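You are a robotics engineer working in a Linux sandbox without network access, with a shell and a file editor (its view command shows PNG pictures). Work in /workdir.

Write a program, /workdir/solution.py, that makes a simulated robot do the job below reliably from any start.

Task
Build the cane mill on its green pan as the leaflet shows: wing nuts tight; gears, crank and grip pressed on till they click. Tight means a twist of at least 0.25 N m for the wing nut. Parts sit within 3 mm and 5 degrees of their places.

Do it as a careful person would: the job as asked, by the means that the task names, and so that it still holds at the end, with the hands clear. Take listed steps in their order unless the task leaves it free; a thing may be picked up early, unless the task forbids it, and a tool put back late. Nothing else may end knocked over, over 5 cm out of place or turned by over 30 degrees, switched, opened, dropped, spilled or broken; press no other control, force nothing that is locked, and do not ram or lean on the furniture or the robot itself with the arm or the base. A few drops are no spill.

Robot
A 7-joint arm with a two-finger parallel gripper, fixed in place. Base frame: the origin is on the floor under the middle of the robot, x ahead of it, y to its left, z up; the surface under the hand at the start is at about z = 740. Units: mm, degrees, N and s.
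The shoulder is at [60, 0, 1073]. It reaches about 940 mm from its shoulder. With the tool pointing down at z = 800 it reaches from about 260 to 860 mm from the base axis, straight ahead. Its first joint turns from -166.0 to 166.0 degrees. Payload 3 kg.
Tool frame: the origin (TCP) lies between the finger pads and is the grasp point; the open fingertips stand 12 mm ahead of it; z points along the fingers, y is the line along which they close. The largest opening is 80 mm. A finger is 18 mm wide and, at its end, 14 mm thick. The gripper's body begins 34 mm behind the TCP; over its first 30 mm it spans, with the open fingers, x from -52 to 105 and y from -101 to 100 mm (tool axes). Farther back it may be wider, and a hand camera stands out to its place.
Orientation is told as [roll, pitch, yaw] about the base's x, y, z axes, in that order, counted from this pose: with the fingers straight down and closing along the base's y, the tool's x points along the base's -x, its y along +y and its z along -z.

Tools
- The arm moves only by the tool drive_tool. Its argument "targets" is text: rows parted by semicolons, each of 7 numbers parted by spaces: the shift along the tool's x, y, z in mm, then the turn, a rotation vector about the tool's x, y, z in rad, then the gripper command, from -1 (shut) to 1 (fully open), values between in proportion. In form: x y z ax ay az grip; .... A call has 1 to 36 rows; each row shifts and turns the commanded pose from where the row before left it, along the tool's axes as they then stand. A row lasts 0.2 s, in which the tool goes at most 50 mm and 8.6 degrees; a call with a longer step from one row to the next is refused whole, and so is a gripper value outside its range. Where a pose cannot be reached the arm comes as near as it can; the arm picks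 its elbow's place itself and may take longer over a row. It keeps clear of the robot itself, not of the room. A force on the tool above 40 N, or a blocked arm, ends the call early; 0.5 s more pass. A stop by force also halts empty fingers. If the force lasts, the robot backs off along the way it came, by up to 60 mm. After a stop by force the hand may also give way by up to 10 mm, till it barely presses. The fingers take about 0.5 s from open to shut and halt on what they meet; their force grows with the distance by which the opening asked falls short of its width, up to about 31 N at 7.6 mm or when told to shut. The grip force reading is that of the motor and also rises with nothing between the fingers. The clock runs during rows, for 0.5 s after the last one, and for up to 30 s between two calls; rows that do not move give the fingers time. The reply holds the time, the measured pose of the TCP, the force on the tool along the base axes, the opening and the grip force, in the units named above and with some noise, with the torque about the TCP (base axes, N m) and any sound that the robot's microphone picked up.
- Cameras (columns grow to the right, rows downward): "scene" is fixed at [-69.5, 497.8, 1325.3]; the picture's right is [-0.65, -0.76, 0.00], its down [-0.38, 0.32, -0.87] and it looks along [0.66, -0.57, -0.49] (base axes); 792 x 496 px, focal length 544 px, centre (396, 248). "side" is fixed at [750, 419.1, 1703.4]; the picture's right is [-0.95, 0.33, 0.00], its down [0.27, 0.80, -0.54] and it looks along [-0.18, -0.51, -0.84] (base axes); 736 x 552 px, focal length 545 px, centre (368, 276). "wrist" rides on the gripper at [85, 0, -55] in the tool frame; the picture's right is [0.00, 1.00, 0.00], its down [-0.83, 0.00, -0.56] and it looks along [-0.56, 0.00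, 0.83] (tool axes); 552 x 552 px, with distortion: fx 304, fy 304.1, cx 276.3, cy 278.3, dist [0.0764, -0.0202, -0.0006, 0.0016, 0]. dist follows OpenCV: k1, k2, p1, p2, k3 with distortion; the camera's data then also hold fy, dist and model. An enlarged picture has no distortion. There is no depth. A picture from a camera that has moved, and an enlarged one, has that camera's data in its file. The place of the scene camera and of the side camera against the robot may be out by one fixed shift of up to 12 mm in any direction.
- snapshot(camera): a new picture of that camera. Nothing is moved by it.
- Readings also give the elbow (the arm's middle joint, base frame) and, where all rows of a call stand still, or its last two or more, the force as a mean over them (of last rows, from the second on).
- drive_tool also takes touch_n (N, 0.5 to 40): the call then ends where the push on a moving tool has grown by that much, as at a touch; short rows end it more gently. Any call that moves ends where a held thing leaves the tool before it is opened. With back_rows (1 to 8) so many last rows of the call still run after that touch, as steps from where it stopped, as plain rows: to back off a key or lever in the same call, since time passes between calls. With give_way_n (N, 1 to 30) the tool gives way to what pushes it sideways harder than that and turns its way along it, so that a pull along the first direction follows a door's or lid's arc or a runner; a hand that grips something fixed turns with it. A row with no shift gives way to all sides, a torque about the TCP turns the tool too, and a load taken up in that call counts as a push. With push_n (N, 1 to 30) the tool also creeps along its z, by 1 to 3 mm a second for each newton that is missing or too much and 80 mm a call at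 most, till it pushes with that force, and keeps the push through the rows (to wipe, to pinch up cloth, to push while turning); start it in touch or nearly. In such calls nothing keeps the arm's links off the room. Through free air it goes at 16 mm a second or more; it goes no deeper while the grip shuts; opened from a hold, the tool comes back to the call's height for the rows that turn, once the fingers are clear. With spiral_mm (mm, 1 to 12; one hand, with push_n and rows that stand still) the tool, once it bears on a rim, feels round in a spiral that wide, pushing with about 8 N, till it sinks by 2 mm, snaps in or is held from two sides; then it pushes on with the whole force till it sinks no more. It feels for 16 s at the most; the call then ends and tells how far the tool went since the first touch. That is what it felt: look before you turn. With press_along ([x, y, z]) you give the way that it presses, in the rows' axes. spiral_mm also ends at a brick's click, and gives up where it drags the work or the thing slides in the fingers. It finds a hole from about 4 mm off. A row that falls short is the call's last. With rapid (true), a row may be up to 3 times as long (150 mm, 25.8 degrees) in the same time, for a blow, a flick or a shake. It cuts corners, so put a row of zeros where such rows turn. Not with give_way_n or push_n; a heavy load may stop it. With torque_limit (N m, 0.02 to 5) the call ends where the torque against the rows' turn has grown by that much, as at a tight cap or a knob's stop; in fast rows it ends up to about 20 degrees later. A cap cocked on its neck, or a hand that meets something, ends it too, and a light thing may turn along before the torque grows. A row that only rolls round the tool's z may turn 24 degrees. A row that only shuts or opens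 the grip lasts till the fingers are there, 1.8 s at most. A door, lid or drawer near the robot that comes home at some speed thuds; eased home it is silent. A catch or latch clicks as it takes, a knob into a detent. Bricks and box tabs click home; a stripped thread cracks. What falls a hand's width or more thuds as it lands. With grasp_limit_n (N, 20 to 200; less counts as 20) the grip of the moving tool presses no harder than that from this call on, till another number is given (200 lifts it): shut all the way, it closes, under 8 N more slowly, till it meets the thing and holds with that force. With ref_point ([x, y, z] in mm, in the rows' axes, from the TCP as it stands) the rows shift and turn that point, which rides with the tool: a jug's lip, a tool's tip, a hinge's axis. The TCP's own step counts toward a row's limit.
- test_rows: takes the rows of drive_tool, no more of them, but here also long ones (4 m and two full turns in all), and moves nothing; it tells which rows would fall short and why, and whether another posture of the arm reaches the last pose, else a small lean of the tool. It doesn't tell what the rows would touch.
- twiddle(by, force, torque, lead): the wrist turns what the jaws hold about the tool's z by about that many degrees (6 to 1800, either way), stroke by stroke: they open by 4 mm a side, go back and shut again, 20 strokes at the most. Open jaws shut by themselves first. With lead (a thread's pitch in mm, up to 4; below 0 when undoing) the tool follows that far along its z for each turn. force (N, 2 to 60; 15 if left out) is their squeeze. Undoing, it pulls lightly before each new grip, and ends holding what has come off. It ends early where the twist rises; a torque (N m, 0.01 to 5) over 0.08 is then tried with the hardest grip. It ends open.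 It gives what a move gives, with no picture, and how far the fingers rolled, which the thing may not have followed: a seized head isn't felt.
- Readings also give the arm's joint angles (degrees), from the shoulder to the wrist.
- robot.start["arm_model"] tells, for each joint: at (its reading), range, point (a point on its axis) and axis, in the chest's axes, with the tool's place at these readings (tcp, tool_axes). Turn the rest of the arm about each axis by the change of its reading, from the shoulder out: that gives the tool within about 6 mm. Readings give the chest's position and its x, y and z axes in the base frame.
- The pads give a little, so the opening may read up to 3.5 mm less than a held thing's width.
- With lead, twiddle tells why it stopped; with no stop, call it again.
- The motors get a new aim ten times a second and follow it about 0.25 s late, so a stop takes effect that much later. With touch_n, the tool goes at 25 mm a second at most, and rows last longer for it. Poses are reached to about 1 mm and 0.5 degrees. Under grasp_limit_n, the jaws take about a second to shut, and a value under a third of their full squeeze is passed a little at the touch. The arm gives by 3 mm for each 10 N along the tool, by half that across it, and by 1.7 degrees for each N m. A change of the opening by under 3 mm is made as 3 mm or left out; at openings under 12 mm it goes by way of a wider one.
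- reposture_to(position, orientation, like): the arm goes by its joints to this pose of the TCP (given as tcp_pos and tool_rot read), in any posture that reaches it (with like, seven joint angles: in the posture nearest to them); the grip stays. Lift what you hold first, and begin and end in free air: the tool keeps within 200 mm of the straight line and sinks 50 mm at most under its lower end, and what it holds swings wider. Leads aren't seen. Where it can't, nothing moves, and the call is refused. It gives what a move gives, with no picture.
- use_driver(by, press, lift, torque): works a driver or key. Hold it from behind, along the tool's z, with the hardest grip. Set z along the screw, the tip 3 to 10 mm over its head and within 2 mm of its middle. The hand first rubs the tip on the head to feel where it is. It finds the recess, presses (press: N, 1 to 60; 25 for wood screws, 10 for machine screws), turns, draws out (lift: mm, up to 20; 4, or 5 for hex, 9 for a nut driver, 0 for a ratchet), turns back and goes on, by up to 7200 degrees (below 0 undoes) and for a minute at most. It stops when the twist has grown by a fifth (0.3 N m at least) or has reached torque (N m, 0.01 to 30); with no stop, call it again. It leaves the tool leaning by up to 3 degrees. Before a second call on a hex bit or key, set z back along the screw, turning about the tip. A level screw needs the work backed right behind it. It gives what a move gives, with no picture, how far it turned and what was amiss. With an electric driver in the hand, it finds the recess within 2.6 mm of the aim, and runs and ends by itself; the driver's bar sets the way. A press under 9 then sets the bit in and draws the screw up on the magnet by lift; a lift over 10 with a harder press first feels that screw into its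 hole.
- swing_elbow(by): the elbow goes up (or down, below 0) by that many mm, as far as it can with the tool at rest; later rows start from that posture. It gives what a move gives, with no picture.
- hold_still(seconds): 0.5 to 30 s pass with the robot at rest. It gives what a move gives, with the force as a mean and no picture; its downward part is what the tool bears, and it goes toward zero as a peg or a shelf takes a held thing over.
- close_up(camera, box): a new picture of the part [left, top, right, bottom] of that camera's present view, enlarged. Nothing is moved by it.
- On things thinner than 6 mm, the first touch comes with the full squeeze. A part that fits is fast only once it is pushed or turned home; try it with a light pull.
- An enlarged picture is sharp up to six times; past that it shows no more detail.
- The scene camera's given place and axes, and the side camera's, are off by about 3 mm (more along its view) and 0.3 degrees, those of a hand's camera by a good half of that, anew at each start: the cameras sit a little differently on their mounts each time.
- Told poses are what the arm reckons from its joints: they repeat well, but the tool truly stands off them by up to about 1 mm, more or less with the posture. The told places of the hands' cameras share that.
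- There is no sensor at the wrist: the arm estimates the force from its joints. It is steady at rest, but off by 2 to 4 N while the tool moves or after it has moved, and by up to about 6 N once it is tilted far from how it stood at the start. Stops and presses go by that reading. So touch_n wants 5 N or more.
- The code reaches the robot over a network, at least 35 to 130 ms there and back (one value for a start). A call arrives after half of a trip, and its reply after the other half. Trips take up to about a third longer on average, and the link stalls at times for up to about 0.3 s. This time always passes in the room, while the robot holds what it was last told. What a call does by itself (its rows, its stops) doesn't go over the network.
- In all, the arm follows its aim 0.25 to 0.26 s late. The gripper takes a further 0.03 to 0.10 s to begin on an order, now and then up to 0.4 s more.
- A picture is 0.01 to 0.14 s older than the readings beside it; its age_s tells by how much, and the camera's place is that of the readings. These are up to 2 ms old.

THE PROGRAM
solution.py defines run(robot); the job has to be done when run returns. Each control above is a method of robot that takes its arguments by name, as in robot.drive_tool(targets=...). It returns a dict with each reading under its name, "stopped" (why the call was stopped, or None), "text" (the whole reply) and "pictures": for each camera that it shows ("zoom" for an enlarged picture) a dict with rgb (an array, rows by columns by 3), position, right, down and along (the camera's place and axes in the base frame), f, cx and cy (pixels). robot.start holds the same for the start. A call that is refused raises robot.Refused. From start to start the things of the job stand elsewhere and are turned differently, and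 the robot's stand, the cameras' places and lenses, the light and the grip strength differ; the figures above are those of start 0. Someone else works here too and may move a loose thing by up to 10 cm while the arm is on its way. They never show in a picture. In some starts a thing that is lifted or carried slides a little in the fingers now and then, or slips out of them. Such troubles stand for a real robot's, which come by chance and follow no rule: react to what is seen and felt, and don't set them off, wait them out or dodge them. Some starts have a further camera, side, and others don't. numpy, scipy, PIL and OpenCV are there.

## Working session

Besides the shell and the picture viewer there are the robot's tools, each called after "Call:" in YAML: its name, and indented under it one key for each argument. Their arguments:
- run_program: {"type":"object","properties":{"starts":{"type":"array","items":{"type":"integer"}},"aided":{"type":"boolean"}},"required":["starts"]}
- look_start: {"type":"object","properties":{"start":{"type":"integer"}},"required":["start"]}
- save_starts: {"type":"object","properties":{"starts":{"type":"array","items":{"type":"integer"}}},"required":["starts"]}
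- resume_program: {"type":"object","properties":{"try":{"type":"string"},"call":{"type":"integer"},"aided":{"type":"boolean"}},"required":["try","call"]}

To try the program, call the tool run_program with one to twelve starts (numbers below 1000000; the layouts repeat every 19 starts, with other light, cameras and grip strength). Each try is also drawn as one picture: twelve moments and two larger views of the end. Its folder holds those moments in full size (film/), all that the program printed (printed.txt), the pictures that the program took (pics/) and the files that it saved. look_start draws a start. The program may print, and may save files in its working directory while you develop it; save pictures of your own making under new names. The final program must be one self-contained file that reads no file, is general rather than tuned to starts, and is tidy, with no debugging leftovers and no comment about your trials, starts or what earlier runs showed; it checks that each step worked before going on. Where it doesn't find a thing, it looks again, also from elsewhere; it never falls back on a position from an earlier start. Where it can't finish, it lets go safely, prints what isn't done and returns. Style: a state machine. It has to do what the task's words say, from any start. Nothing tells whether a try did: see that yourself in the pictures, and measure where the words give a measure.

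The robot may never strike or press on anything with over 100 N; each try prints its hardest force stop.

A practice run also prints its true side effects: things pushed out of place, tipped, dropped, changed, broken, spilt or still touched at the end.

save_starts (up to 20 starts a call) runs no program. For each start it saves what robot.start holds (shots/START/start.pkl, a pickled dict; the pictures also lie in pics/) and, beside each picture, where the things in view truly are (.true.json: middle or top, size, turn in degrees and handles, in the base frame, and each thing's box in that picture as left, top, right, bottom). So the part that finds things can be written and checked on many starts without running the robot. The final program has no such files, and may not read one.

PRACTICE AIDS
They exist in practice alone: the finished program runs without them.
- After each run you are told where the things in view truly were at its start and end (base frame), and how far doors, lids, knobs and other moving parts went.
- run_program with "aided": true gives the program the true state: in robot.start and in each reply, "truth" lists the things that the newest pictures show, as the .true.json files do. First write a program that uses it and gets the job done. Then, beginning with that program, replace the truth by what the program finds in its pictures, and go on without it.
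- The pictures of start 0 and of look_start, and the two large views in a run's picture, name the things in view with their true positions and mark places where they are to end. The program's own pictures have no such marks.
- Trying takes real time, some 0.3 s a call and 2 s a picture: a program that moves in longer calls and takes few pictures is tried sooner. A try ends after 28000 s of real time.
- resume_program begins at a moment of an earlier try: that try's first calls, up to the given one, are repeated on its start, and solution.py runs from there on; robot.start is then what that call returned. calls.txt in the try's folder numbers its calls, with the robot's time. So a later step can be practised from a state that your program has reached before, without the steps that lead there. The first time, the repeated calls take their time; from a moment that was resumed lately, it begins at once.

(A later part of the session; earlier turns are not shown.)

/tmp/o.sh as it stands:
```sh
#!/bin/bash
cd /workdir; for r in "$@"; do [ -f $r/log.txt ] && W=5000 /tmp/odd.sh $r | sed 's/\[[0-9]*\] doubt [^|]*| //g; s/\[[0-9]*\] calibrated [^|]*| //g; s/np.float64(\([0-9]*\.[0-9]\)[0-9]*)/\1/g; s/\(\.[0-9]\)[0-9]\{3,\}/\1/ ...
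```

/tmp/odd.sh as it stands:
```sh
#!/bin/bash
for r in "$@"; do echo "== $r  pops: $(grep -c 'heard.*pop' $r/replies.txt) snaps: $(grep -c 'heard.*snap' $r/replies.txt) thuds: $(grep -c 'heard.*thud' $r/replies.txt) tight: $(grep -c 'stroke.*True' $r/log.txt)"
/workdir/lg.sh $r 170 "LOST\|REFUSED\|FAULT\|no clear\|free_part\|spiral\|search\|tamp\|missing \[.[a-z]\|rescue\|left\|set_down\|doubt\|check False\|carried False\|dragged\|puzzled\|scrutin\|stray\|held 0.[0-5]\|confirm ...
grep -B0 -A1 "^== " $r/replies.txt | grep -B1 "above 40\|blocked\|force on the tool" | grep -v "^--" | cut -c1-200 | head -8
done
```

Call:
run_program:
  starts: [128,129,130,131,132,133,134,135,136,137,139,140]
  aided: true

```text
start 128: the program ran to its end; ended at 1082 s after 718 calls; force stops 0; side effects: none; picture: runs/048_start128/film.png
truly, at the start (base frame, mm): side roller middle [718.0, 429.0, 767.0], turned 175.0 degrees; side roller middle [848.0, 217.0, 810.0], turned 19.0 degrees; drive roller middle [562.0, 126.0, 767.0], turned 82.0 degrees; spacer sleeve middle [554.0, 323.0, 796.0], turned -104.0 degrees; spacer sleeve middle [535.0, 245.0, 796.0], turned -104.0 degrees; mill bridge middle [704.0, -519.0, 750.0], turned -92.0 degrees; juice strainer middle [743.0, -54.0, 756.0], turned -6.0 degrees; wing nut middle [486.0, 16.0, 751.0], turned -79.0 degrees; wing nut middle [472.0, 125.0, 751.0], turned -77.0 degrees; brass gear middle [396.0, -362.0, 754.0], turned -25.0 degrees; steel gear middle [780.0, -136.0, 752.0], turned 99.0 degrees; steel gear middle [566.0, -504.0, 752.0], turned 110.0 degrees; mill crank middle [461.0, -103.0, 752.0], turned -98.0 degrees; crank grip middle [828.0, -439.0, 754.0], turned 89.0 degrees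; peg board middle [545.0, 284.0, 754.0], turned -104.0 degrees; roller rack middle [692.0, 211.0, 749.0], turned -91.0 degrees
truly, at the end (base frame, mm): side roller middle [632.0, -44.0, 852.0], turned 7.0 degrees; side roller middle [632.0, -156.0, 852.0], turned 140.0 degrees; drive roller middle [632.0, -100.0, 865.0], turned 38.0 degrees; spacer sleeve middle [631.0, -225.0, 828.0], turned 10.0 degrees; spacer sleeve middle [632.0, 24.0, 828.0], turned -79.0 degrees; mill bridge middle [632.0, -100.0, 886.0], turned -90.0 degrees; juice strainer middle [561.0, -100.0, 786.0], turned -13.0 degrees; wing nut middle [632.0, 25.0, 907.0], turned 60.0 degrees; wing nut middle [632.0, -225.0, 907.0], turned -109.0 degrees; brass gear middle [632.0, -101.0, 911.0], turned 139.0 degrees; steel gear middle [633.0, -156.0, 910.0], turned 9.0 degrees; steel gear middle [632.0, -44.0, 910.0], turned -156.0 degrees; mill crank middle [633.0, -155.0, 947.0], turned -90.0 degrees; crank grip middle [633.0, -211.0, 967.0], turned -69.0 degrees
Done.

start 129: the program ran to its end; ended at 949 s after 642 calls; force stops 0; side effects: none; picture: runs/048_start129/film.png
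truly, at the start (base frame, mm): side roller middle [846.0, 211.0, 810.0], turned -157.0 degrees; side roller middle [729.0, 60.0, 810.0], turned -12.0 degrees; drive roller middle [411.0, 124.0, 822.0], turned -108.0 degrees; spacer sleeve middle [500.0, 275.0, 796.0], turned -84.0 degrees; spacer sleeve middle [509.0, 195.0, 796.0], turned -84.0 degrees; mill bridge middle [716.0, -413.0, 750.0], turned -80.0 degrees; juice strainer middle [348.0, -95.0, 756.0], turned 100.0 degrees; wing nut middle [768.0, 129.0, 751.0], turned -176.0 degrees; wing nut middle [686.0, -25.0, 751.0], turned -112.0 degrees; brass gear middle [405.0, -273.0, 754.0], turned 54.0 degrees; steel gear middle [449.0, -448.0, 752.0], turned -56.0 degrees; steel gear middle [584.0, -492.0, 752.0], turned 149.0 degrees; mill crank middle [589.0, -339.0, 752.0], turned 107.0 degrees; crank grip middle [400.0, -559.0, 754.0], turned 155.0 degrees
truly, at the end (base frame, mm): side roller middle [582.0, -156.0, 852.0], turned -30.0 degrees; side roller middle [582.0, -44.0, 852.0], turned 59.0 degrees; drive roller middle [582.0, -100.0, 865.0], turned -138.0 degrees; spacer sleeve middle [582.0, -225.0, 828.0], turned -174.0 degrees; spacer sleeve middle [582.0, 25.0, 828.0], turned 115.0 degrees; mill bridge middle [582.0, -100.0, 886.0], turned 90.0 degrees; juice strainer middle [511.0, -101.0, 786.0], turned 111.0 degrees; wing nut middle [582.0, -225.0, 907.0], turned 66.0 degrees; wing nut middle [582.0, 25.0, 907.0], turned -120.0 degrees; brass gear middle [582.0, -101.0, 911.0], turned -57.0 degrees; steel gear middle [582.0, -44.0, 910.0], turned 73.0 degrees; steel gear middle [582.0, -155.0, 910.0], turned 73.0 degrees; mill crank middle [583.0, -154.0, 947.0], turned -90.0 degrees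; crank grip middle [583.0, -211.0, 967.0], turned -91.0 degrees
Done.

start 130: the program ran to its end; ended at 1158 s after 773 calls; force stops 0; side effects: none; picture: runs/048_start130/film.png
truly, at the start (base frame, mm): side roller middle [123.0, 685.0, 810.0], turned -62.0 degrees; side roller middle [201.0, 633.0, 810.0], turned 25.0 degrees; drive roller middle [449.0, 732.0, 822.0], turned 81.0 degrees; spacer sleeve middle [187.0, 754.0, 796.0], turned -47.0 degrees; spacer sleeve middle [242.0, 696.0, 796.0], turned -47.0 degrees; mill bridge middle [749.0, 373.0, 750.0], turned -40.0 degrees; juice strainer middle [223.0, 465.0, 756.0], turned 91.0 degrees; wing nut middle [241.0, 550.0, 751.0], turned -150.0 degrees; wing nut middle [61.0, 780.0, 751.0], turned 4.0 degrees; brass gear middle [742.0, 191.0, 754.0], turned 114.0 degrees; steel gear middle [293.0, 397.0, 752.0], turned 87.0 degrees; steel gear middle [600.0, 99.0, 752.0], turned -6.0 degrees; mill crank middle [551.0, 613.0, 752.0], turned 160.0 degrees; crank grip middle [434.0, 215.0, 754.0], turned 5.0 degrees
truly, at the end (base frame, mm): side roller middle [522.0, 443.0, 852.0], turned 34.0 degrees; side roller middle [443.0, 522.0, 852.0], turned 57.0 degrees; drive roller middle [483.0, 482.0, 865.0], turned -108.0 degrees; spacer sleeve middle [571.0, 394.0, 828.0], turned 51.0 degrees; spacer sleeve middle [394.0, 570.0, 828.0], turned 46.0 degrees; mill bridge middle [483.0, 482.0, 886.0], turned -45.0 degrees; juice strainer middle [432.0, 432.0, 786.0], turned -134.0 degrees; wing nut middle [394.0, 571.0, 907.0], turned 105.0 degrees; wing nut middle [571.0, 394.0, 907.0], turned -107.0 degrees; brass gear middle [483.0, 482.0, 911.0], turned 147.0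 degrees; steel gear middle [443.0, 522.0, 910.0], turned -10.0 degrees; steel gear middle [522.0, 443.0, 910.0], turned -175.0 degrees; mill crank middle [522.0, 443.0, 946.0], turned -45.0 degrees; crank grip middle [562.0, 403.0, 966.0], turned -42.0 degrees
Done.

start 131: the program ran to its end; ended at 1108 s after 721 calls; force stops 0; side effects: none; picture: runs/048_start131/film.png
truly, at the start (base frame, mm): side roller middle [874.0, 324.0, 767.0], turned 90.0 degrees; side roller middle [759.0, 301.0, 767.0], turned 54.0 degrees; drive roller middle [355.0, 130.0, 822.0], turned -97.0 degrees; spacer sleeve middle [516.0, 329.0, 796.0], turned -82.0 degrees; spacer sleeve middle [527.0, 250.0, 796.0], turned -82.0 degrees; mill bridge middle [651.0, -435.0, 750.0], turned -48.0 degrees; juice strainer middle [438.0, 349.0, 756.0], turned -64.0 degrees; wing nut middle [504.0, 468.0, 751.0], turned 138.0 degrees; wing nut middle [715.0, 194.0, 751.0], turned -12.0 degrees; brass gear middle [473.0, -438.0, 754.0], turned -36.0 degrees; steel gear middle [434.0, 66.0, 752.0], turned -179.0 degrees; steel gear middle [678.0, 77.0, 752.0], turned -116.0 degrees; mill crank middle [393.0, -143.0, 752.0], turned 144.0 degrees; crank grip middle [624.0, -223.0, 754.0], turned -111.0 degrees
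truly, at the end (base frame, mm): side roller middle [582.0, -56.0, 852.0], turned -176.0 degrees; side roller middle [582.0, 56.0, 852.0], turned 40.0 degrees; drive roller middle [582.0, -1.0, 865.0], turned -104.0 degrees; spacer sleeve middle [582.0, -124.0, 828.0], turned -125.0 degrees; spacer sleeve middle [582.0, 126.0, 828.0], turned -55.0 degrees; mill bridge middle [583.0, 0.0, 886.0], turned -90.0 degrees; juice strainer middle [512.0, 0.0, 786.0], turned -88.0 degrees; wing nut middle [582.0, 125.0, 907.0], turned -160.0 degrees; wing nut middle [582.0, -125.0, 907.0], turned -48.0 degrees; brass gear middle [583.0, -1.0, 911.0], turned 74.0 degrees; steel gear middle [582.0, 56.0, 910.0], turned -123.0 degrees; steel gear middle [582.0, -56.0, 910.0], turned 172.0 degrees; mill crank middle [582.0, -55.0, 946.0], turned -91.0 degrees; crank grip middle [582.0, -112.0, 966.0], turned -30.0 degrees
Done.

start 132: the program ran to its end; ended at 1078 s after 698 calls; force stops 0; side effects: none; picture: runs/048_start132/film.png
truly, at the start (base frame, mm): side roller middle [769.0, 212.0, 767.0], turned -72.0 degrees; side roller middle [732.0, 274.0, 810.0], turned -6.0 degrees; drive roller middle [550.0, 31.0, 822.0], turned 28.0 degrees; spacer sleeve middle [553.0, 221.0, 796.0], turned -79.0 degrees; spacer sleeve middle [568.0, 142.0, 796.0], turned -79.0 degrees; mill bridge middle [724.0, -458.0, 750.0], turned -108.0 degrees; juice strainer middle [458.0, 186.0, 756.0], turned 114.0 degrees; wing nut middle [418.0, -248.0, 751.0], turned 146.0 degrees; wing nut middle [409.0, -79.0, 751.0], turned -30.0 degrees; brass gear middle [354.0, -384.0, 754.0], turned 164.0 degrees; steel gear middle [711.0, -196.0, 752.0], turned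 92.0 degrees; steel gear middle [499.0, -586.0, 752.0], turned -119.0 degrees; mill crank middle [597.0, -472.0, 752.0], turned 94.0 degrees; crank grip middle [388.0, -601.0, 754.0], turned 31.0 degrees
truly, at the end (base frame, mm): side roller middle [582.0, -256.0, 852.0], turned -73.0 degrees; side roller middle [582.0, -144.0, 852.0], turned -104.0 degrees; drive roller middle [582.0, -201.0, 865.0], turned 24.0 degrees; spacer sleeve middle [582.0, -325.0, 828.0], turned 36.0 degrees; spacer sleeve middle [582.0, -75.0, 828.0], turned -28.0 degrees; mill bridge middle [582.0, -200.0, 886.0], turned 90.0 degrees; juice strainer middle [511.0, -200.0, 786.0], turned 85.0 degrees; wing nut middle [582.0, -75.0, 907.0], turned -173.0 degrees; wing nut middle [582.0, -325.0, 907.0], turned 103.0 degrees; brass gear middle [582.0, -201.0, 911.0], turned -123.0 degrees; steel gear middle [583.0, -144.0, 910.0], turned 42.0 degrees; steel gear middle [582.0, -256.0, 910.0], turned -123.0 degrees; mill crank middle [582.0, -255.0, 947.0], turned -91.0 degrees; crank grip middle [581.0, -312.0, 966.0], turned -88.0 degrees; peg board middle [560.0, 182.0, 754.0], turned -79.0 degrees
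Done.

start 133: the program ran to its end; ended at 1002 s after 678 calls; force stops 0; side effects: none; picture: runs/048_start133/film.png
truly, at the start (base frame, mm): side roller middle [791.0, 204.0, 810.0], turned -142.0 degrees; side roller middle [760.0, -29.0, 810.0], turned -33.0 degrees; drive roller middle [717.0, 63.0, 822.0], turned 119.0 degrees; spacer sleeve middle [606.0, 293.0, 796.0], turned -78.0 degrees; spacer sleeve middle [622.0, 215.0, 796.0], turned -78.0 degrees; mill bridge middle [701.0, -474.0, 750.0], turned -97.0 degrees; juice strainer middle [443.0, 120.0, 756.0], turned -113.0 degrees; wing nut middle [404.0, 269.0, 751.0], turned -48.0 degrees; wing nut middle [464.0, -109.0, 751.0], turned -134.0 degrees; brass gear middle [420.0, -386.0, 754.0], turned -168.0 degrees; steel gear middle [412.0, -490.0, 752.0], turned 95.0 degrees; steel gear middle [558.0, -641.0, 752.0], turned -70.0 degrees; mill crank middle [480.0, -239.0, 752.0], turned 108.0 degrees; crank grip middle [596.0, -458.0, 754.0], turned -101.0 degrees; peg board middle [614.0, 254.0, 754.0], turned -78.0 degrees; roller rack middle [695.0, 230.0, 749.0], turned -90.0 degrees
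truly, at the end (base frame, mm): side roller middle [632.0, -156.0, 852.0], turned -42.0 degrees; side roller middle [632.0, -44.0, 852.0], turned 75.0 degrees; drive roller middle [632.0, -101.0, 865.0], turned -97.0 degrees; spacer sleeve middle [632.0, -225.0, 828.0], turned -74.0 degrees; spacer sleeve middle [632.0, 25.0, 828.0], turned -80.0 degrees; mill bridge middle [632.0, -100.0, 886.0], turned -90.0 degrees; juice strainer middle [561.0, -101.0, 786.0], turned -141.0 degrees; wing nut middle [632.0, -225.0, 907.0], turned -89.0 degrees; wing nut middle [632.0, 25.0, 907.0], turned 88.0 degrees; brass gear middle [632.0, -102.0, 911.0], turned -120.0 degrees; steel gear middle [632.0, -44.0, 910.0], turned 172.0 degrees; steel gear middle [632.0, -156.0, 910.0], turned 101.0 degrees; mill crank middle [632.0, -155.0, 946.0], turned -90.0 degrees; crank grip middle [631.0, -212.0, 966.0], turned -90.0 degrees
Done.

start 134: the program ran to its end; ended at 945 s after 634 calls; force stops 0; side effects: none; picture: runs/048_start134/film.png
truly, at the start (base frame, mm): side roller middle [573.0, 569.0, 810.0], turned -25.0 degrees; side roller middle [734.0, 491.0, 810.0], turned -81.0 degrees; drive roller middle [353.0, 357.0, 822.0], turned 14.0 degrees; spacer sleeve middle [528.0, 474.0, 796.0], turned -89.0 degrees; spacer sleeve middle [529.0, 394.0, 796.0], turned -89.0 degrees; mill bridge middle [715.0, -315.0, 750.0], turned -88.0 degrees; juice strainer middle [402.0, 171.0, 756.0], turned 153.0 degrees; wing nut middle [740.0, 354.0, 751.0], turned -128.0 degrees; wing nut middle [696.0, 11.0, 751.0], turned 135.0 degrees; brass gear middle [526.0, -302.0, 754.0], turned -124.0 degrees; steel gear middle [350.0, -222.0, 752.0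], turned -138.0 degrees; steel gear middle [626.0, -466.0, 752.0], turned -117.0 degrees; mill crank middle [341.0, -75.0, 752.0], turned 57.0 degrees; crank grip middle [718.0, -88.0, 754.0], turned 96.0 degrees; peg board middle [528.0, 434.0, 754.0], turned -89.0 degrees; roller rack middle [645.0, 380.0, 749.0], turned -90.0 degrees
truly, at the end (base frame, mm): side roller middle [582.0, 106.0, 852.0], turned 146.0 degrees; side roller middle [582.0, -6.0, 852.0], turned 28.0 degrees; drive roller middle [582.0, 50.0, 865.0], turned 147.0 degrees; spacer sleeve middle [582.0, -75.0, 828.0], turned 9.0 degrees; spacer sleeve middle [582.0, 175.0, 828.0], turned 132.0 degrees; mill bridge middle [582.0, 50.0, 886.0], turned -90.0 degrees; juice strainer middle [511.0, 50.0, 786.0], turned 137.0 degrees; wing nut middle [582.0, -75.0, 907.0], turned -57.0 degrees; wing nut middle [582.0, 175.0, 907.0], turned 168.0 degrees; brass gear middle [583.0, 49.0, 911.0], turned -27.0 degrees; steel gear middle [583.0, 106.0, 910.0], turned -25.0 degrees; steel gear middle [583.0, -6.0, 910.0], turned 11.0 degrees; mill crank middle [582.0, -4.0, 947.0], turned -90.0 degrees; crank grip middle [581.0, -61.0, 967.0], turned -13.0 degrees
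Done.

start 135: the program ran to its end; ended at 1188 s after 803 calls; force stops 0; side effects: none; picture: runs/048_start135/film.png
truly, at the start (base frame, mm): side roller middle [575.0, 561.0, 810.0], turned -66.0 degrees; side roller middle [757.0, 240.0, 767.0], turned -93.0 degrees; drive roller middle [796.0, 302.0, 822.0], turned 164.0 degrees; spacer sleeve middle [562.0, 425.0, 796.0], turned -90.0 degrees; spacer sleeve middle [562.0, 345.0, 796.0], turned -90.0 degrees; mill bridge middle [651.0, -478.0, 750.0], turned 62.0 degrees; juice strainer middle [448.0, 428.0, 756.0], turned 46.0 degrees; wing nut middle [691.0, 129.0, 751.0], turned 3.0 degrees; wing nut middle [730.0, 78.0, 751.0], turned -133.0 degrees; brass gear middle [447.0, -222.0, 754.0], turned 90.0 degrees; steel gear middle [356.0, -414.0, 752.0], turned 147.0 degrees; steel gear middle [386.0, -35.0, 752.0], turned -129.0 degrees; mill crank middle [707.0, -61.0, 752.0], turned 69.0 degrees; crank grip middle [636.0, -192.0, 754.0], turned -106.0 degrees; roller rack middle [635.0, 311.0, 749.0], turned -91.0 degrees
truly, at the end (base frame, mm): side roller middle [582.0, -56.0, 852.0], turned 19.0 degrees; side roller middle [582.0, 56.0, 852.0], turned 131.0 degrees; drive roller middle [582.0, 0.0, 865.0], turned -33.0 degrees; spacer sleeve middle [582.0, -125.0, 828.0], turned -80.0 degrees; spacer sleeve middle [582.0, 125.0, 828.0], turned -105.0 degrees; mill bridge middle [583.0, 0.0, 886.0], turned 90.0 degrees; juice strainer middle [511.0, 1.0, 786.0], turned -10.0 degrees; wing nut middle [582.0, 125.0, 907.0], turned -20.0 degrees; wing nut middle [582.0, -125.0, 907.0], turned 129.0 degrees; brass gear middle [582.0, -1.0, 911.0], turned 171.0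 degrees; steel gear middle [582.0, 56.0, 910.0], turned -90.0 degrees; steel gear middle [582.0, -56.0, 910.0], turned 172.0 degrees; mill crank middle [582.0, -55.0, 947.0], turned -91.0 degrees; crank grip middle [581.0, -111.0, 966.0], turned 1.0 degrees
Done.

start 136: the program ran to its end; ended at 1101 s after 756 calls; force stops 0; side effects: none; picture: runs/048_start136/film.png
truly, at the start (base frame, mm): side roller middle [536.0, 558.0, 810.0], turned 119.0 degrees; side roller middle [822.0, 397.0, 810.0], turned 133.0 degrees; drive roller middle [785.0, 94.0, 822.0], turned -59.0 degrees; spacer sleeve middle [617.0, 461.0, 796.0], turned -100.0 degrees; spacer sleeve middle [602.0, 382.0, 796.0], turned -100.0 degrees; mill bridge middle [701.0, -282.0, 750.0], turned -94.0 degrees; juice strainer middle [470.0, 258.0, 756.0], turned -143.0 degrees; wing nut middle [400.0, 202.0, 751.0], turned -141.0 degrees; wing nut middle [528.0, 419.0, 751.0], turned 108.0 degrees; brass gear middle [469.0, -416.0, 754.0], turned 171.0 degrees; steel gear middle [502.0, -137.0, 752.0], turned -14.0 degrees; steel gear middle [463.0, 6.0, 752.0], turned 18.0 degrees; mill crank middle [812.0, -310.0, 752.0], turned 72.0 degrees; crank grip middle [393.0, -286.0, 754.0], turned -81.0 degrees
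truly, at the end (base frame, mm): side roller middle [632.0, 156.0, 852.0], turned 24.0 degrees; side roller middle [632.0, 44.0, 852.0], turned -142.0 degrees; drive roller middle [632.0, 100.0, 865.0], turned 165.0 degrees; spacer sleeve middle [632.0, -25.0, 828.0], turned -96.0 degrees; spacer sleeve middle [632.0, 225.0, 828.0], turned -124.0 degrees; mill bridge middle [632.0, 100.0, 886.0], turned -90.0 degrees; juice strainer middle [561.0, 100.0, 786.0], turned 96.0 degrees; wing nut middle [632.0, 225.0, 907.0], turned -9.0 degrees; wing nut middle [632.0, -25.0, 907.0], turned 59.0 degrees; brass gear middle [632.0, 99.0, 911.0], turned -56.0 degrees; steel gear middle [632.0, 44.0, 910.0], turned -57.0 degrees; steel gear middle [632.0, 156.0, 910.0], turned 72.0 degrees; mill crank middle [632.0, 46.0, 947.0], turned -90.0 degrees; crank grip middle [633.0, -11.0, 967.0], turned -40.0 degrees
Done.

start 137: the program ran to its end; ended at 1002 s after 672 calls; force stops 0; side effects: none; picture: runs/048_start137/film.png
truly, at the start (base frame, mm): side roller middle [556.0, 314.0, 810.0], turned 91.0 degrees; side roller middle [444.0, 128.0, 810.0], turned 146.0 degrees; drive roller middle [758.0, 226.0, 822.0], turned -47.0 degrees; spacer sleeve middle [610.0, 527.0, 796.0], turned -91.0 degrees; spacer sleeve middle [609.0, 447.0, 796.0], turned -91.0 degrees; mill bridge middle [685.0, -242.0, 750.0], turned -85.0 degrees; juice strainer middle [409.0, 295.0, 756.0], turned 20.0 degrees; wing nut middle [563.0, 627.0, 751.0], turned 146.0 degrees; wing nut middle [726.0, 122.0, 751.0], turned 166.0 degrees; brass gear middle [594.0, -321.0, 754.0], turned 174.0 degrees; steel gear middle [777.0, 34.0, 752.0], turned 24.0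 degrees; steel gear middle [482.0, -14.0, 752.0], turned -66.0 degrees; mill crank middle [582.0, -170.0, 761.0], turned -106.0 degrees; crank grip middle [470.0, -132.0, 754.0], turned 78.0 degrees
truly, at the end (base frame, mm): side roller middle [632.0, 43.0, 852.0], turned 58.0 degrees; side roller middle [632.0, 156.0, 852.0], turned 174.0 degrees; drive roller middle [632.0, 99.0, 865.0], turned 173.0 degrees; spacer sleeve middle [632.0, -25.0, 828.0], turned 173.0 degrees; spacer sleeve middle [632.0, 225.0, 828.0], turned 163.0 degrees; mill bridge middle [632.0, 99.0, 886.0], turned -90.0 degrees; juice strainer middle [561.0, 100.0, 786.0], turned 83.0 degrees; wing nut middle [632.0, -25.0, 907.0], turned 46.0 degrees; wing nut middle [632.0, 225.0, 907.0], turned 169.0 degrees; brass gear middle [632.0, 99.0, 911.0], turned 107.0 degrees; steel gear middle [632.0, 44.0, 910.0], turned 9.0 degrees; steel gear middle [632.0, 156.0, 910.0], turned -156.0 degrees; mill crank middle [632.0, 45.0, 946.0], turned -91.0 degrees; crank grip middle [631.0, -12.0, 966.0], turned -37.0 degrees
Done.

start 139: the program ran to its end; ended at 1061 s after 691 calls; force stops 0; side effects: none; picture: runs/048_start139/film.png
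truly, at the start (base frame, mm): side roller middle [429.0, 312.0, 810.0], turned 85.0 degrees; side roller middle [757.0, 132.0, 810.0], turned -13.0 degrees; drive roller middle [756.0, 215.0, 822.0], turned 103.0 degrees; spacer sleeve middle [558.0, 394.0, 796.0], turned -107.0 degrees; spacer sleeve middle [534.0, 318.0, 796.0], turned -107.0 degrees; mill bridge middle [827.0, -321.0, 750.0], turned -74.0 degrees; juice strainer middle [698.0, 562.0, 756.0], turned -126.0 degrees; wing nut middle [436.0, 383.0, 751.0], turned -45.0 degrees; wing nut middle [599.0, 575.0, 751.0], turned 130.0 degrees; brass gear middle [622.0, -439.0, 754.0], turned 59.0 degrees; steel gear middle [380.0, -283.0, 752.0], turned 142.0 degrees; steel gear middle [539.0, -258.0, 752.0], turned -148.0 degrees; mill crank middle [519.0, -128.0, 752.0], turned 116.0 degrees; crank grip middle [440.0, -180.0, 754.0], turned 13.0 degrees
truly, at the end (base frame, mm): side roller middle [632.0, 106.0, 852.0], turned 179.0 degrees; side roller middle [632.0, -6.0, 852.0], turned -137.0 degrees; drive roller middle [632.0, 49.0, 865.0], turned 4.0 degrees; spacer sleeve middle [632.0, -75.0, 828.0], turned 66.0 degrees; spacer sleeve middle [632.0, 175.0, 828.0], turned 79.0 degrees; mill bridge middle [632.0, 50.0, 886.0], turned -90.0 degrees; juice strainer middle [561.0, 49.0, 786.0], turned 50.0 degrees; wing nut middle [632.0, 175.0, 907.0], turned -62.0 degrees; wing nut middle [632.0, -75.0, 907.0], turned -151.0 degrees; brass gear middle [633.0, 49.0, 911.0], turned -18.0 degrees; steel gear middle [632.0, 106.0, 910.0], turned -58.0 degrees; steel gear middle [632.0, -6.0, 910.0], turned -99.0 degrees; mill crank middle [632.0, -5.0, 946.0], turned -90.0 degrees; crank grip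 middle [632.0, -62.0, 966.0], turned -54.0 degrees
Done.

start 140: the program ran to its end; ended at 974 s after 663 calls; force stops 0; side effects: none; picture: runs/048_start140/film.png
truly, at the start (base frame, mm): side roller middle [478.0, 389.0, 810.0], turned -116.0 degrees; side roller middle [724.0, -4.0, 810.0], turned -9.0 degrees; drive roller middle [714.0, 124.0, 822.0], turned 14.0 degrees; spacer sleeve middle [572.0, 333.0, 796.0], turned -93.0 degrees; spacer sleeve middle [567.0, 253.0, 796.0], turned -93.0 degrees; mill bridge middle [697.0, -429.0, 750.0], turned 113.0 degrees; juice strainer middle [843.0, 339.0, 756.0], turned 124.0 degrees; wing nut middle [364.0, 96.0, 751.0], turned 173.0 degrees; wing nut middle [376.0, 37.0, 751.0], turned 72.0 degrees; brass gear middle [327.0, -312.0, 754.0], turned 151.0 degrees; steel gear middle [376.0, -66.0, 752.0], turned -40.0 degrees; steel gear middle [358.0, -196.0, 752.0], turned 22.0 degrees; mill crank middle [706.0, -177.0, 752.0], turned 39.0 degrees; crank grip middle [506.0, -474.0, 754.0], turned 5.0 degrees; peg board middle [569.0, 293.0, 754.0], turned -93.0 degrees
truly, at the end (base frame, mm): side roller middle [582.0, 56.0, 852.0], turned -68.0 degrees; side roller middle [582.0, -56.0, 852.0], turned -29.0 degrees; drive roller middle [582.0, -1.0, 865.0], turned 143.0 degrees; spacer sleeve middle [582.0, -125.0, 828.0], turned 117.0 degrees; spacer sleeve middle [582.0, 125.0, 828.0], turned -95.0 degrees; mill bridge middle [582.0, -1.0, 886.0], turned 90.0 degrees; juice strainer middle [511.0, 0.0, 786.0], turned -43.0 degrees; wing nut middle [582.0, -125.0, 907.0], turned 137.0 degrees; wing nut middle [582.0, 125.0, 907.0], turned -33.0 degrees; brass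 gear middle [581.0, -2.0, 911.0], turned -154.0 degrees; steel gear middle [582.0, -57.0, 910.0], turned -89.0 degrees; steel gear middle [582.0, 56.0, 910.0], turned 107.0 degrees; mill crank middle [583.0, -55.0, 946.0], turned -89.0 degrees; crank grip middle [584.0, -112.0, 966.0], turned -8.0 degrees
Done.
```

```bash
cd /workdir; W=500 /tmp/o.sh runs/048_start* | cut -c1-700; for d in runs/048_start*; do echo $d $(grep " true " $d/log.txt | sed 's/.*true//' | tr '\n' '|'); done
```

```text
== runs/048_start128  pops: 0 snaps: 5 thuds: 0 tight: 2
[34] left strainer [742.1 -51.4 756] | [51] search strainer | [250] free_part bridge | [605] set_down crank | [648] rescue grasp at [-10.5 -2.2 29.1] span 61.88 tilt [47.4] drag [-120 0 0] False | [658] dragged None [1.8 -0.4 4.1] | [677] set_down grip | 
== runs/048_start129  pops: 0 snaps: 5 thuds: 0 tight: 2
== runs/048_start130  pops: 0 snaps: 5 thuds: 0 tight: 2
[194] LOST slip 0.0 [242.5 695.1 830.1] | [196] search sleeve | [238] stray 3 [250.7 685.6 761.9] | [246] puzzled sleeve 0.68 [242.1 695.5 798] 0.8 3 [241.2 696.6 812] | [460] held 0.58 [0 0 -0.4] [0 0.2 0.4] | [678] set_down crank | [700] set_down crank | 
== runs/048_start131  pops: 0 snaps: 5 thuds: 0 tight: 2
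[77] free_part strainer | [119] no clear route -0.0 | [130] no clear route -9.28 | [165] set_down side roller | [617] set_down crank | [673] set_down grip | 
== runs/048_start132  pops: 0 snaps: 5 thuds: 0 tight: 2
[209] c sleeve 0.44 | [289] free_part wing nut | [296] free_part wing nut | [297] spiral None | [610] set_down crank | 
== runs/048_start133  pops: 0 snaps: 5 thuds: 0 tight: 2
[50] puzzled bridge 0.44 [705.2 -441 750.4] 178.68 3 [711.1 -432.6 731.8] | [607] set_down crank | 
== runs/048_start134  pops: 0 snaps: 5 thuds: 0 tight: 2
== runs/048_start135  pops: 0 snaps: 5 thuds: 2 tight: 2
[30] left wing nut [693.9 132 751.3] | [63] search strainer | [137] set_down side roller | [158] LOST slip 0.0 [399.3 191.8 1027.4] | [160] search side roller | [342] free_part wing nut | [349] free_part wing nut | [350] spiral | [552] LOST slip 0.0 [447.3 -222.1 789] | [554] search brass gear | [614] LOST slip 0.0 [392.5 -329.4 862] | [616] search steel gear | [704] set_down crank | [760] set_down grip | 
== runs/048_start136  pops: 0 snaps: 5 thuds: 1 tight: 2
[128] LOST slip 0.0 [536.8 557.2 875.9] | [130] search side roller | [148] set_down side roller | [316] LOST slip 0.0 [400 201.4 768.5] | [318] search wing nut | [655] LOST slip 0.0 [584.5 -390.7 856.4] | [657] search crank | [677] set_down crank | 
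== runs/048_start137  pops: 0 snaps: 5 thuds: 0 tight: 2
[598] held 0.55 [0.8 -5.7 -3] [0 4.9 0.8] | [601] held 0.54 [0.1 0.6 1.6] [0.1 -0.9 0.1] | [606] free_part crank | [613] free_part crank | [614] spiral | 
== runs/048_start139  pops: 0 snaps: 5 thuds: 0 tight: 2
[261] LOST slip 0.0 [479.5 238.3 786.4] | [263] search wing nut | [402] held 0.55 [0 -0.3 -0.4] [0 0.2 0.7] | [407] held 0.57 [-0.1 0.2 0] [-0.1 -0.7 -1.4] | [621] set_down crank | 
== runs/048_start140  pops: 0 snaps: 5 thuds: 0 tight: 2
[584] set_down crank | 
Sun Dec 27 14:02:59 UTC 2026
runs/048_start128 111.49 0.44 None|
runs/048_start129 110.47 1.9 None| 110.59 -0.86 -1.0| 110.29 0.56 1.0|
runs/048_start130 112.24 0.62 None|
runs/048_start131 112.18 1.28 None| 111.89 -0.72 -1.0|
runs/048_start132 112.1 -1.18 None| 111.61 1.17 1.0| 111.24 -0.3 -1.0|
runs/048_start133 112.06 -0.12 None|
runs/048_start134 110.8 4.97 None| 110.83 -0.88 -1.0| 111.06 1.22 1.0| 110.97 -0.68 -1.0|
runs/048_start135 111.06 1.18 None| 111.15 -0.55 -1.0|
runs/048_start136 110.67 -0.81 None| 110.57 0.54 1.0|
runs/048_start137 111.9 -3.73 None| 111.31 1.7 1.0| 111.28 -0.02 -1.0|
runs/048_start139 112.12 0.22 None|
runs/048_start140 111.78 -1.38 None| 111.55 0.65 1.0|
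```

View /workdir/runs/048_start140/film.png

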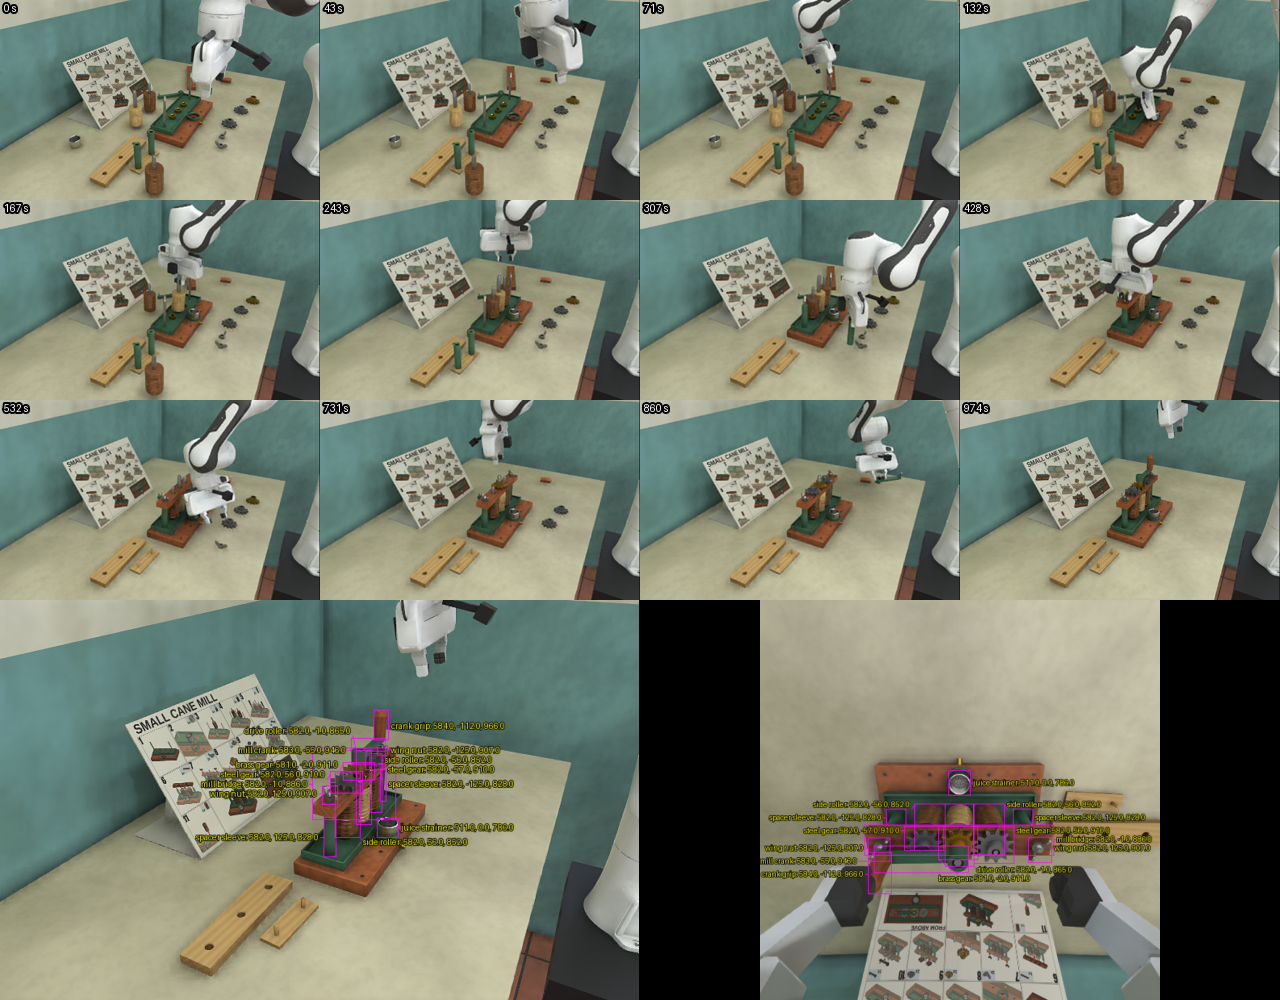

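```bash
cd /workdir && cat final.py && python3 final.py && cmp solution.py tmp/final_v1.py && grep -n "truth\|open(\|log(" solution.py | head
```

```text
"""Writes solution.py from src/ without the development hooks."""
import glob, re, ast, py_compile, builtins
s = "".join(open(f).read() for f in sorted(glob.glob("/workdir/src/*.py")))
s = "".join(l for l in s.splitlines(True) if not re.match(r"\s*(log|checkpoint)\(", l))
for a, b in [("    def run(self, state=None):\n        state, faults = state or self.find_mill, 0\n",
              "    def run(self):\n        state, faults = self.find_mill, 0\n")]:
    assert s.count(a) == 1
    s = s.replace(a, b)
s += "\n\ndef run(robot):\n    Build(robot).run()\n"
open("/workdir/solution.py", "w").write(s)
py_compile.compile("/workdir/solution.py", doraise=True)
tree = ast.parse(s)
loads = {n.id for n in ast.walk(tree) if isinstance(n, ast.Name) and isinstance(n.ctx, ast.Load)} | {n.attr for n in ast.walk(tree) if isinstance(n, ast.Attribute) and isinstance(n.ctx, ast.Load)}
defined = set(dir(builtins))
for n in ast.walk(tree):
    if isinstance(n, (ast.FunctionDef, ast.ClassDef)):
        defined.add(n.name)
        if n.name not in loads and not n.name.startswith("__") and n.name != "run": print("unused def", n.name)
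    if isinstance(n, ast.Name) and isinstance(n.ctx, ast.Store):
        defined.add(n.id)
        if n.id not in loads and n.id != "_": print("unused name", n.id, n.lineno)
    if isinstance(n, ast.arg): defined.add(n.arg)
    if isinstance(n, ast.alias): defined.add(n.asname or n.name)
    if isinstance(n, ast.ExceptHandler) and n.name: defined.add(n.name)
    if isinstance(n, ast.Attribute) and isinstance(n.ctx, ast.Store) and n.attr not in loads: print("unused attr", n.attr, n.lineno)
    if isinstance(n, ast.FunctionDef):
        used = {m.id for m in ast.walk(n) if isinstance(m, ast.Name) and isinstance(m.ctx, ast.Load)}
        for m in ast.walk(n):
            if isinstance(m, ast.Name) and isinstance(m.ctx, ast.Store) and m.id not in used and m.id != "_": print("unused local", n.name, m.id, m.lineno)
        for a in n.args.args:
            if a.arg not in used and a.arg != "self": print("unused arg", n.name, a.arg)
for n in ast.walk(tree):
    if isinstance(n, ast.Name) and n.id not in defined: print("undefined", n.id, n.lineno)
for i, l in enumerate(s.splitlines(), 1):
    if len(l) > 120: print("long", i)
print(len(s.splitlines()), "lines")
2649 lines
695:    r, g, b = np.log(cv2.GaussianBlur(rgb.astype(np.float32), (0, 0), 1.0) + 4).transpose(2, 0, 1)
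2084:        light = np.log(cv2.remap(picture.tones[..., 0], pixels, None, cv2.INTER_LINEAR) + 10)
```

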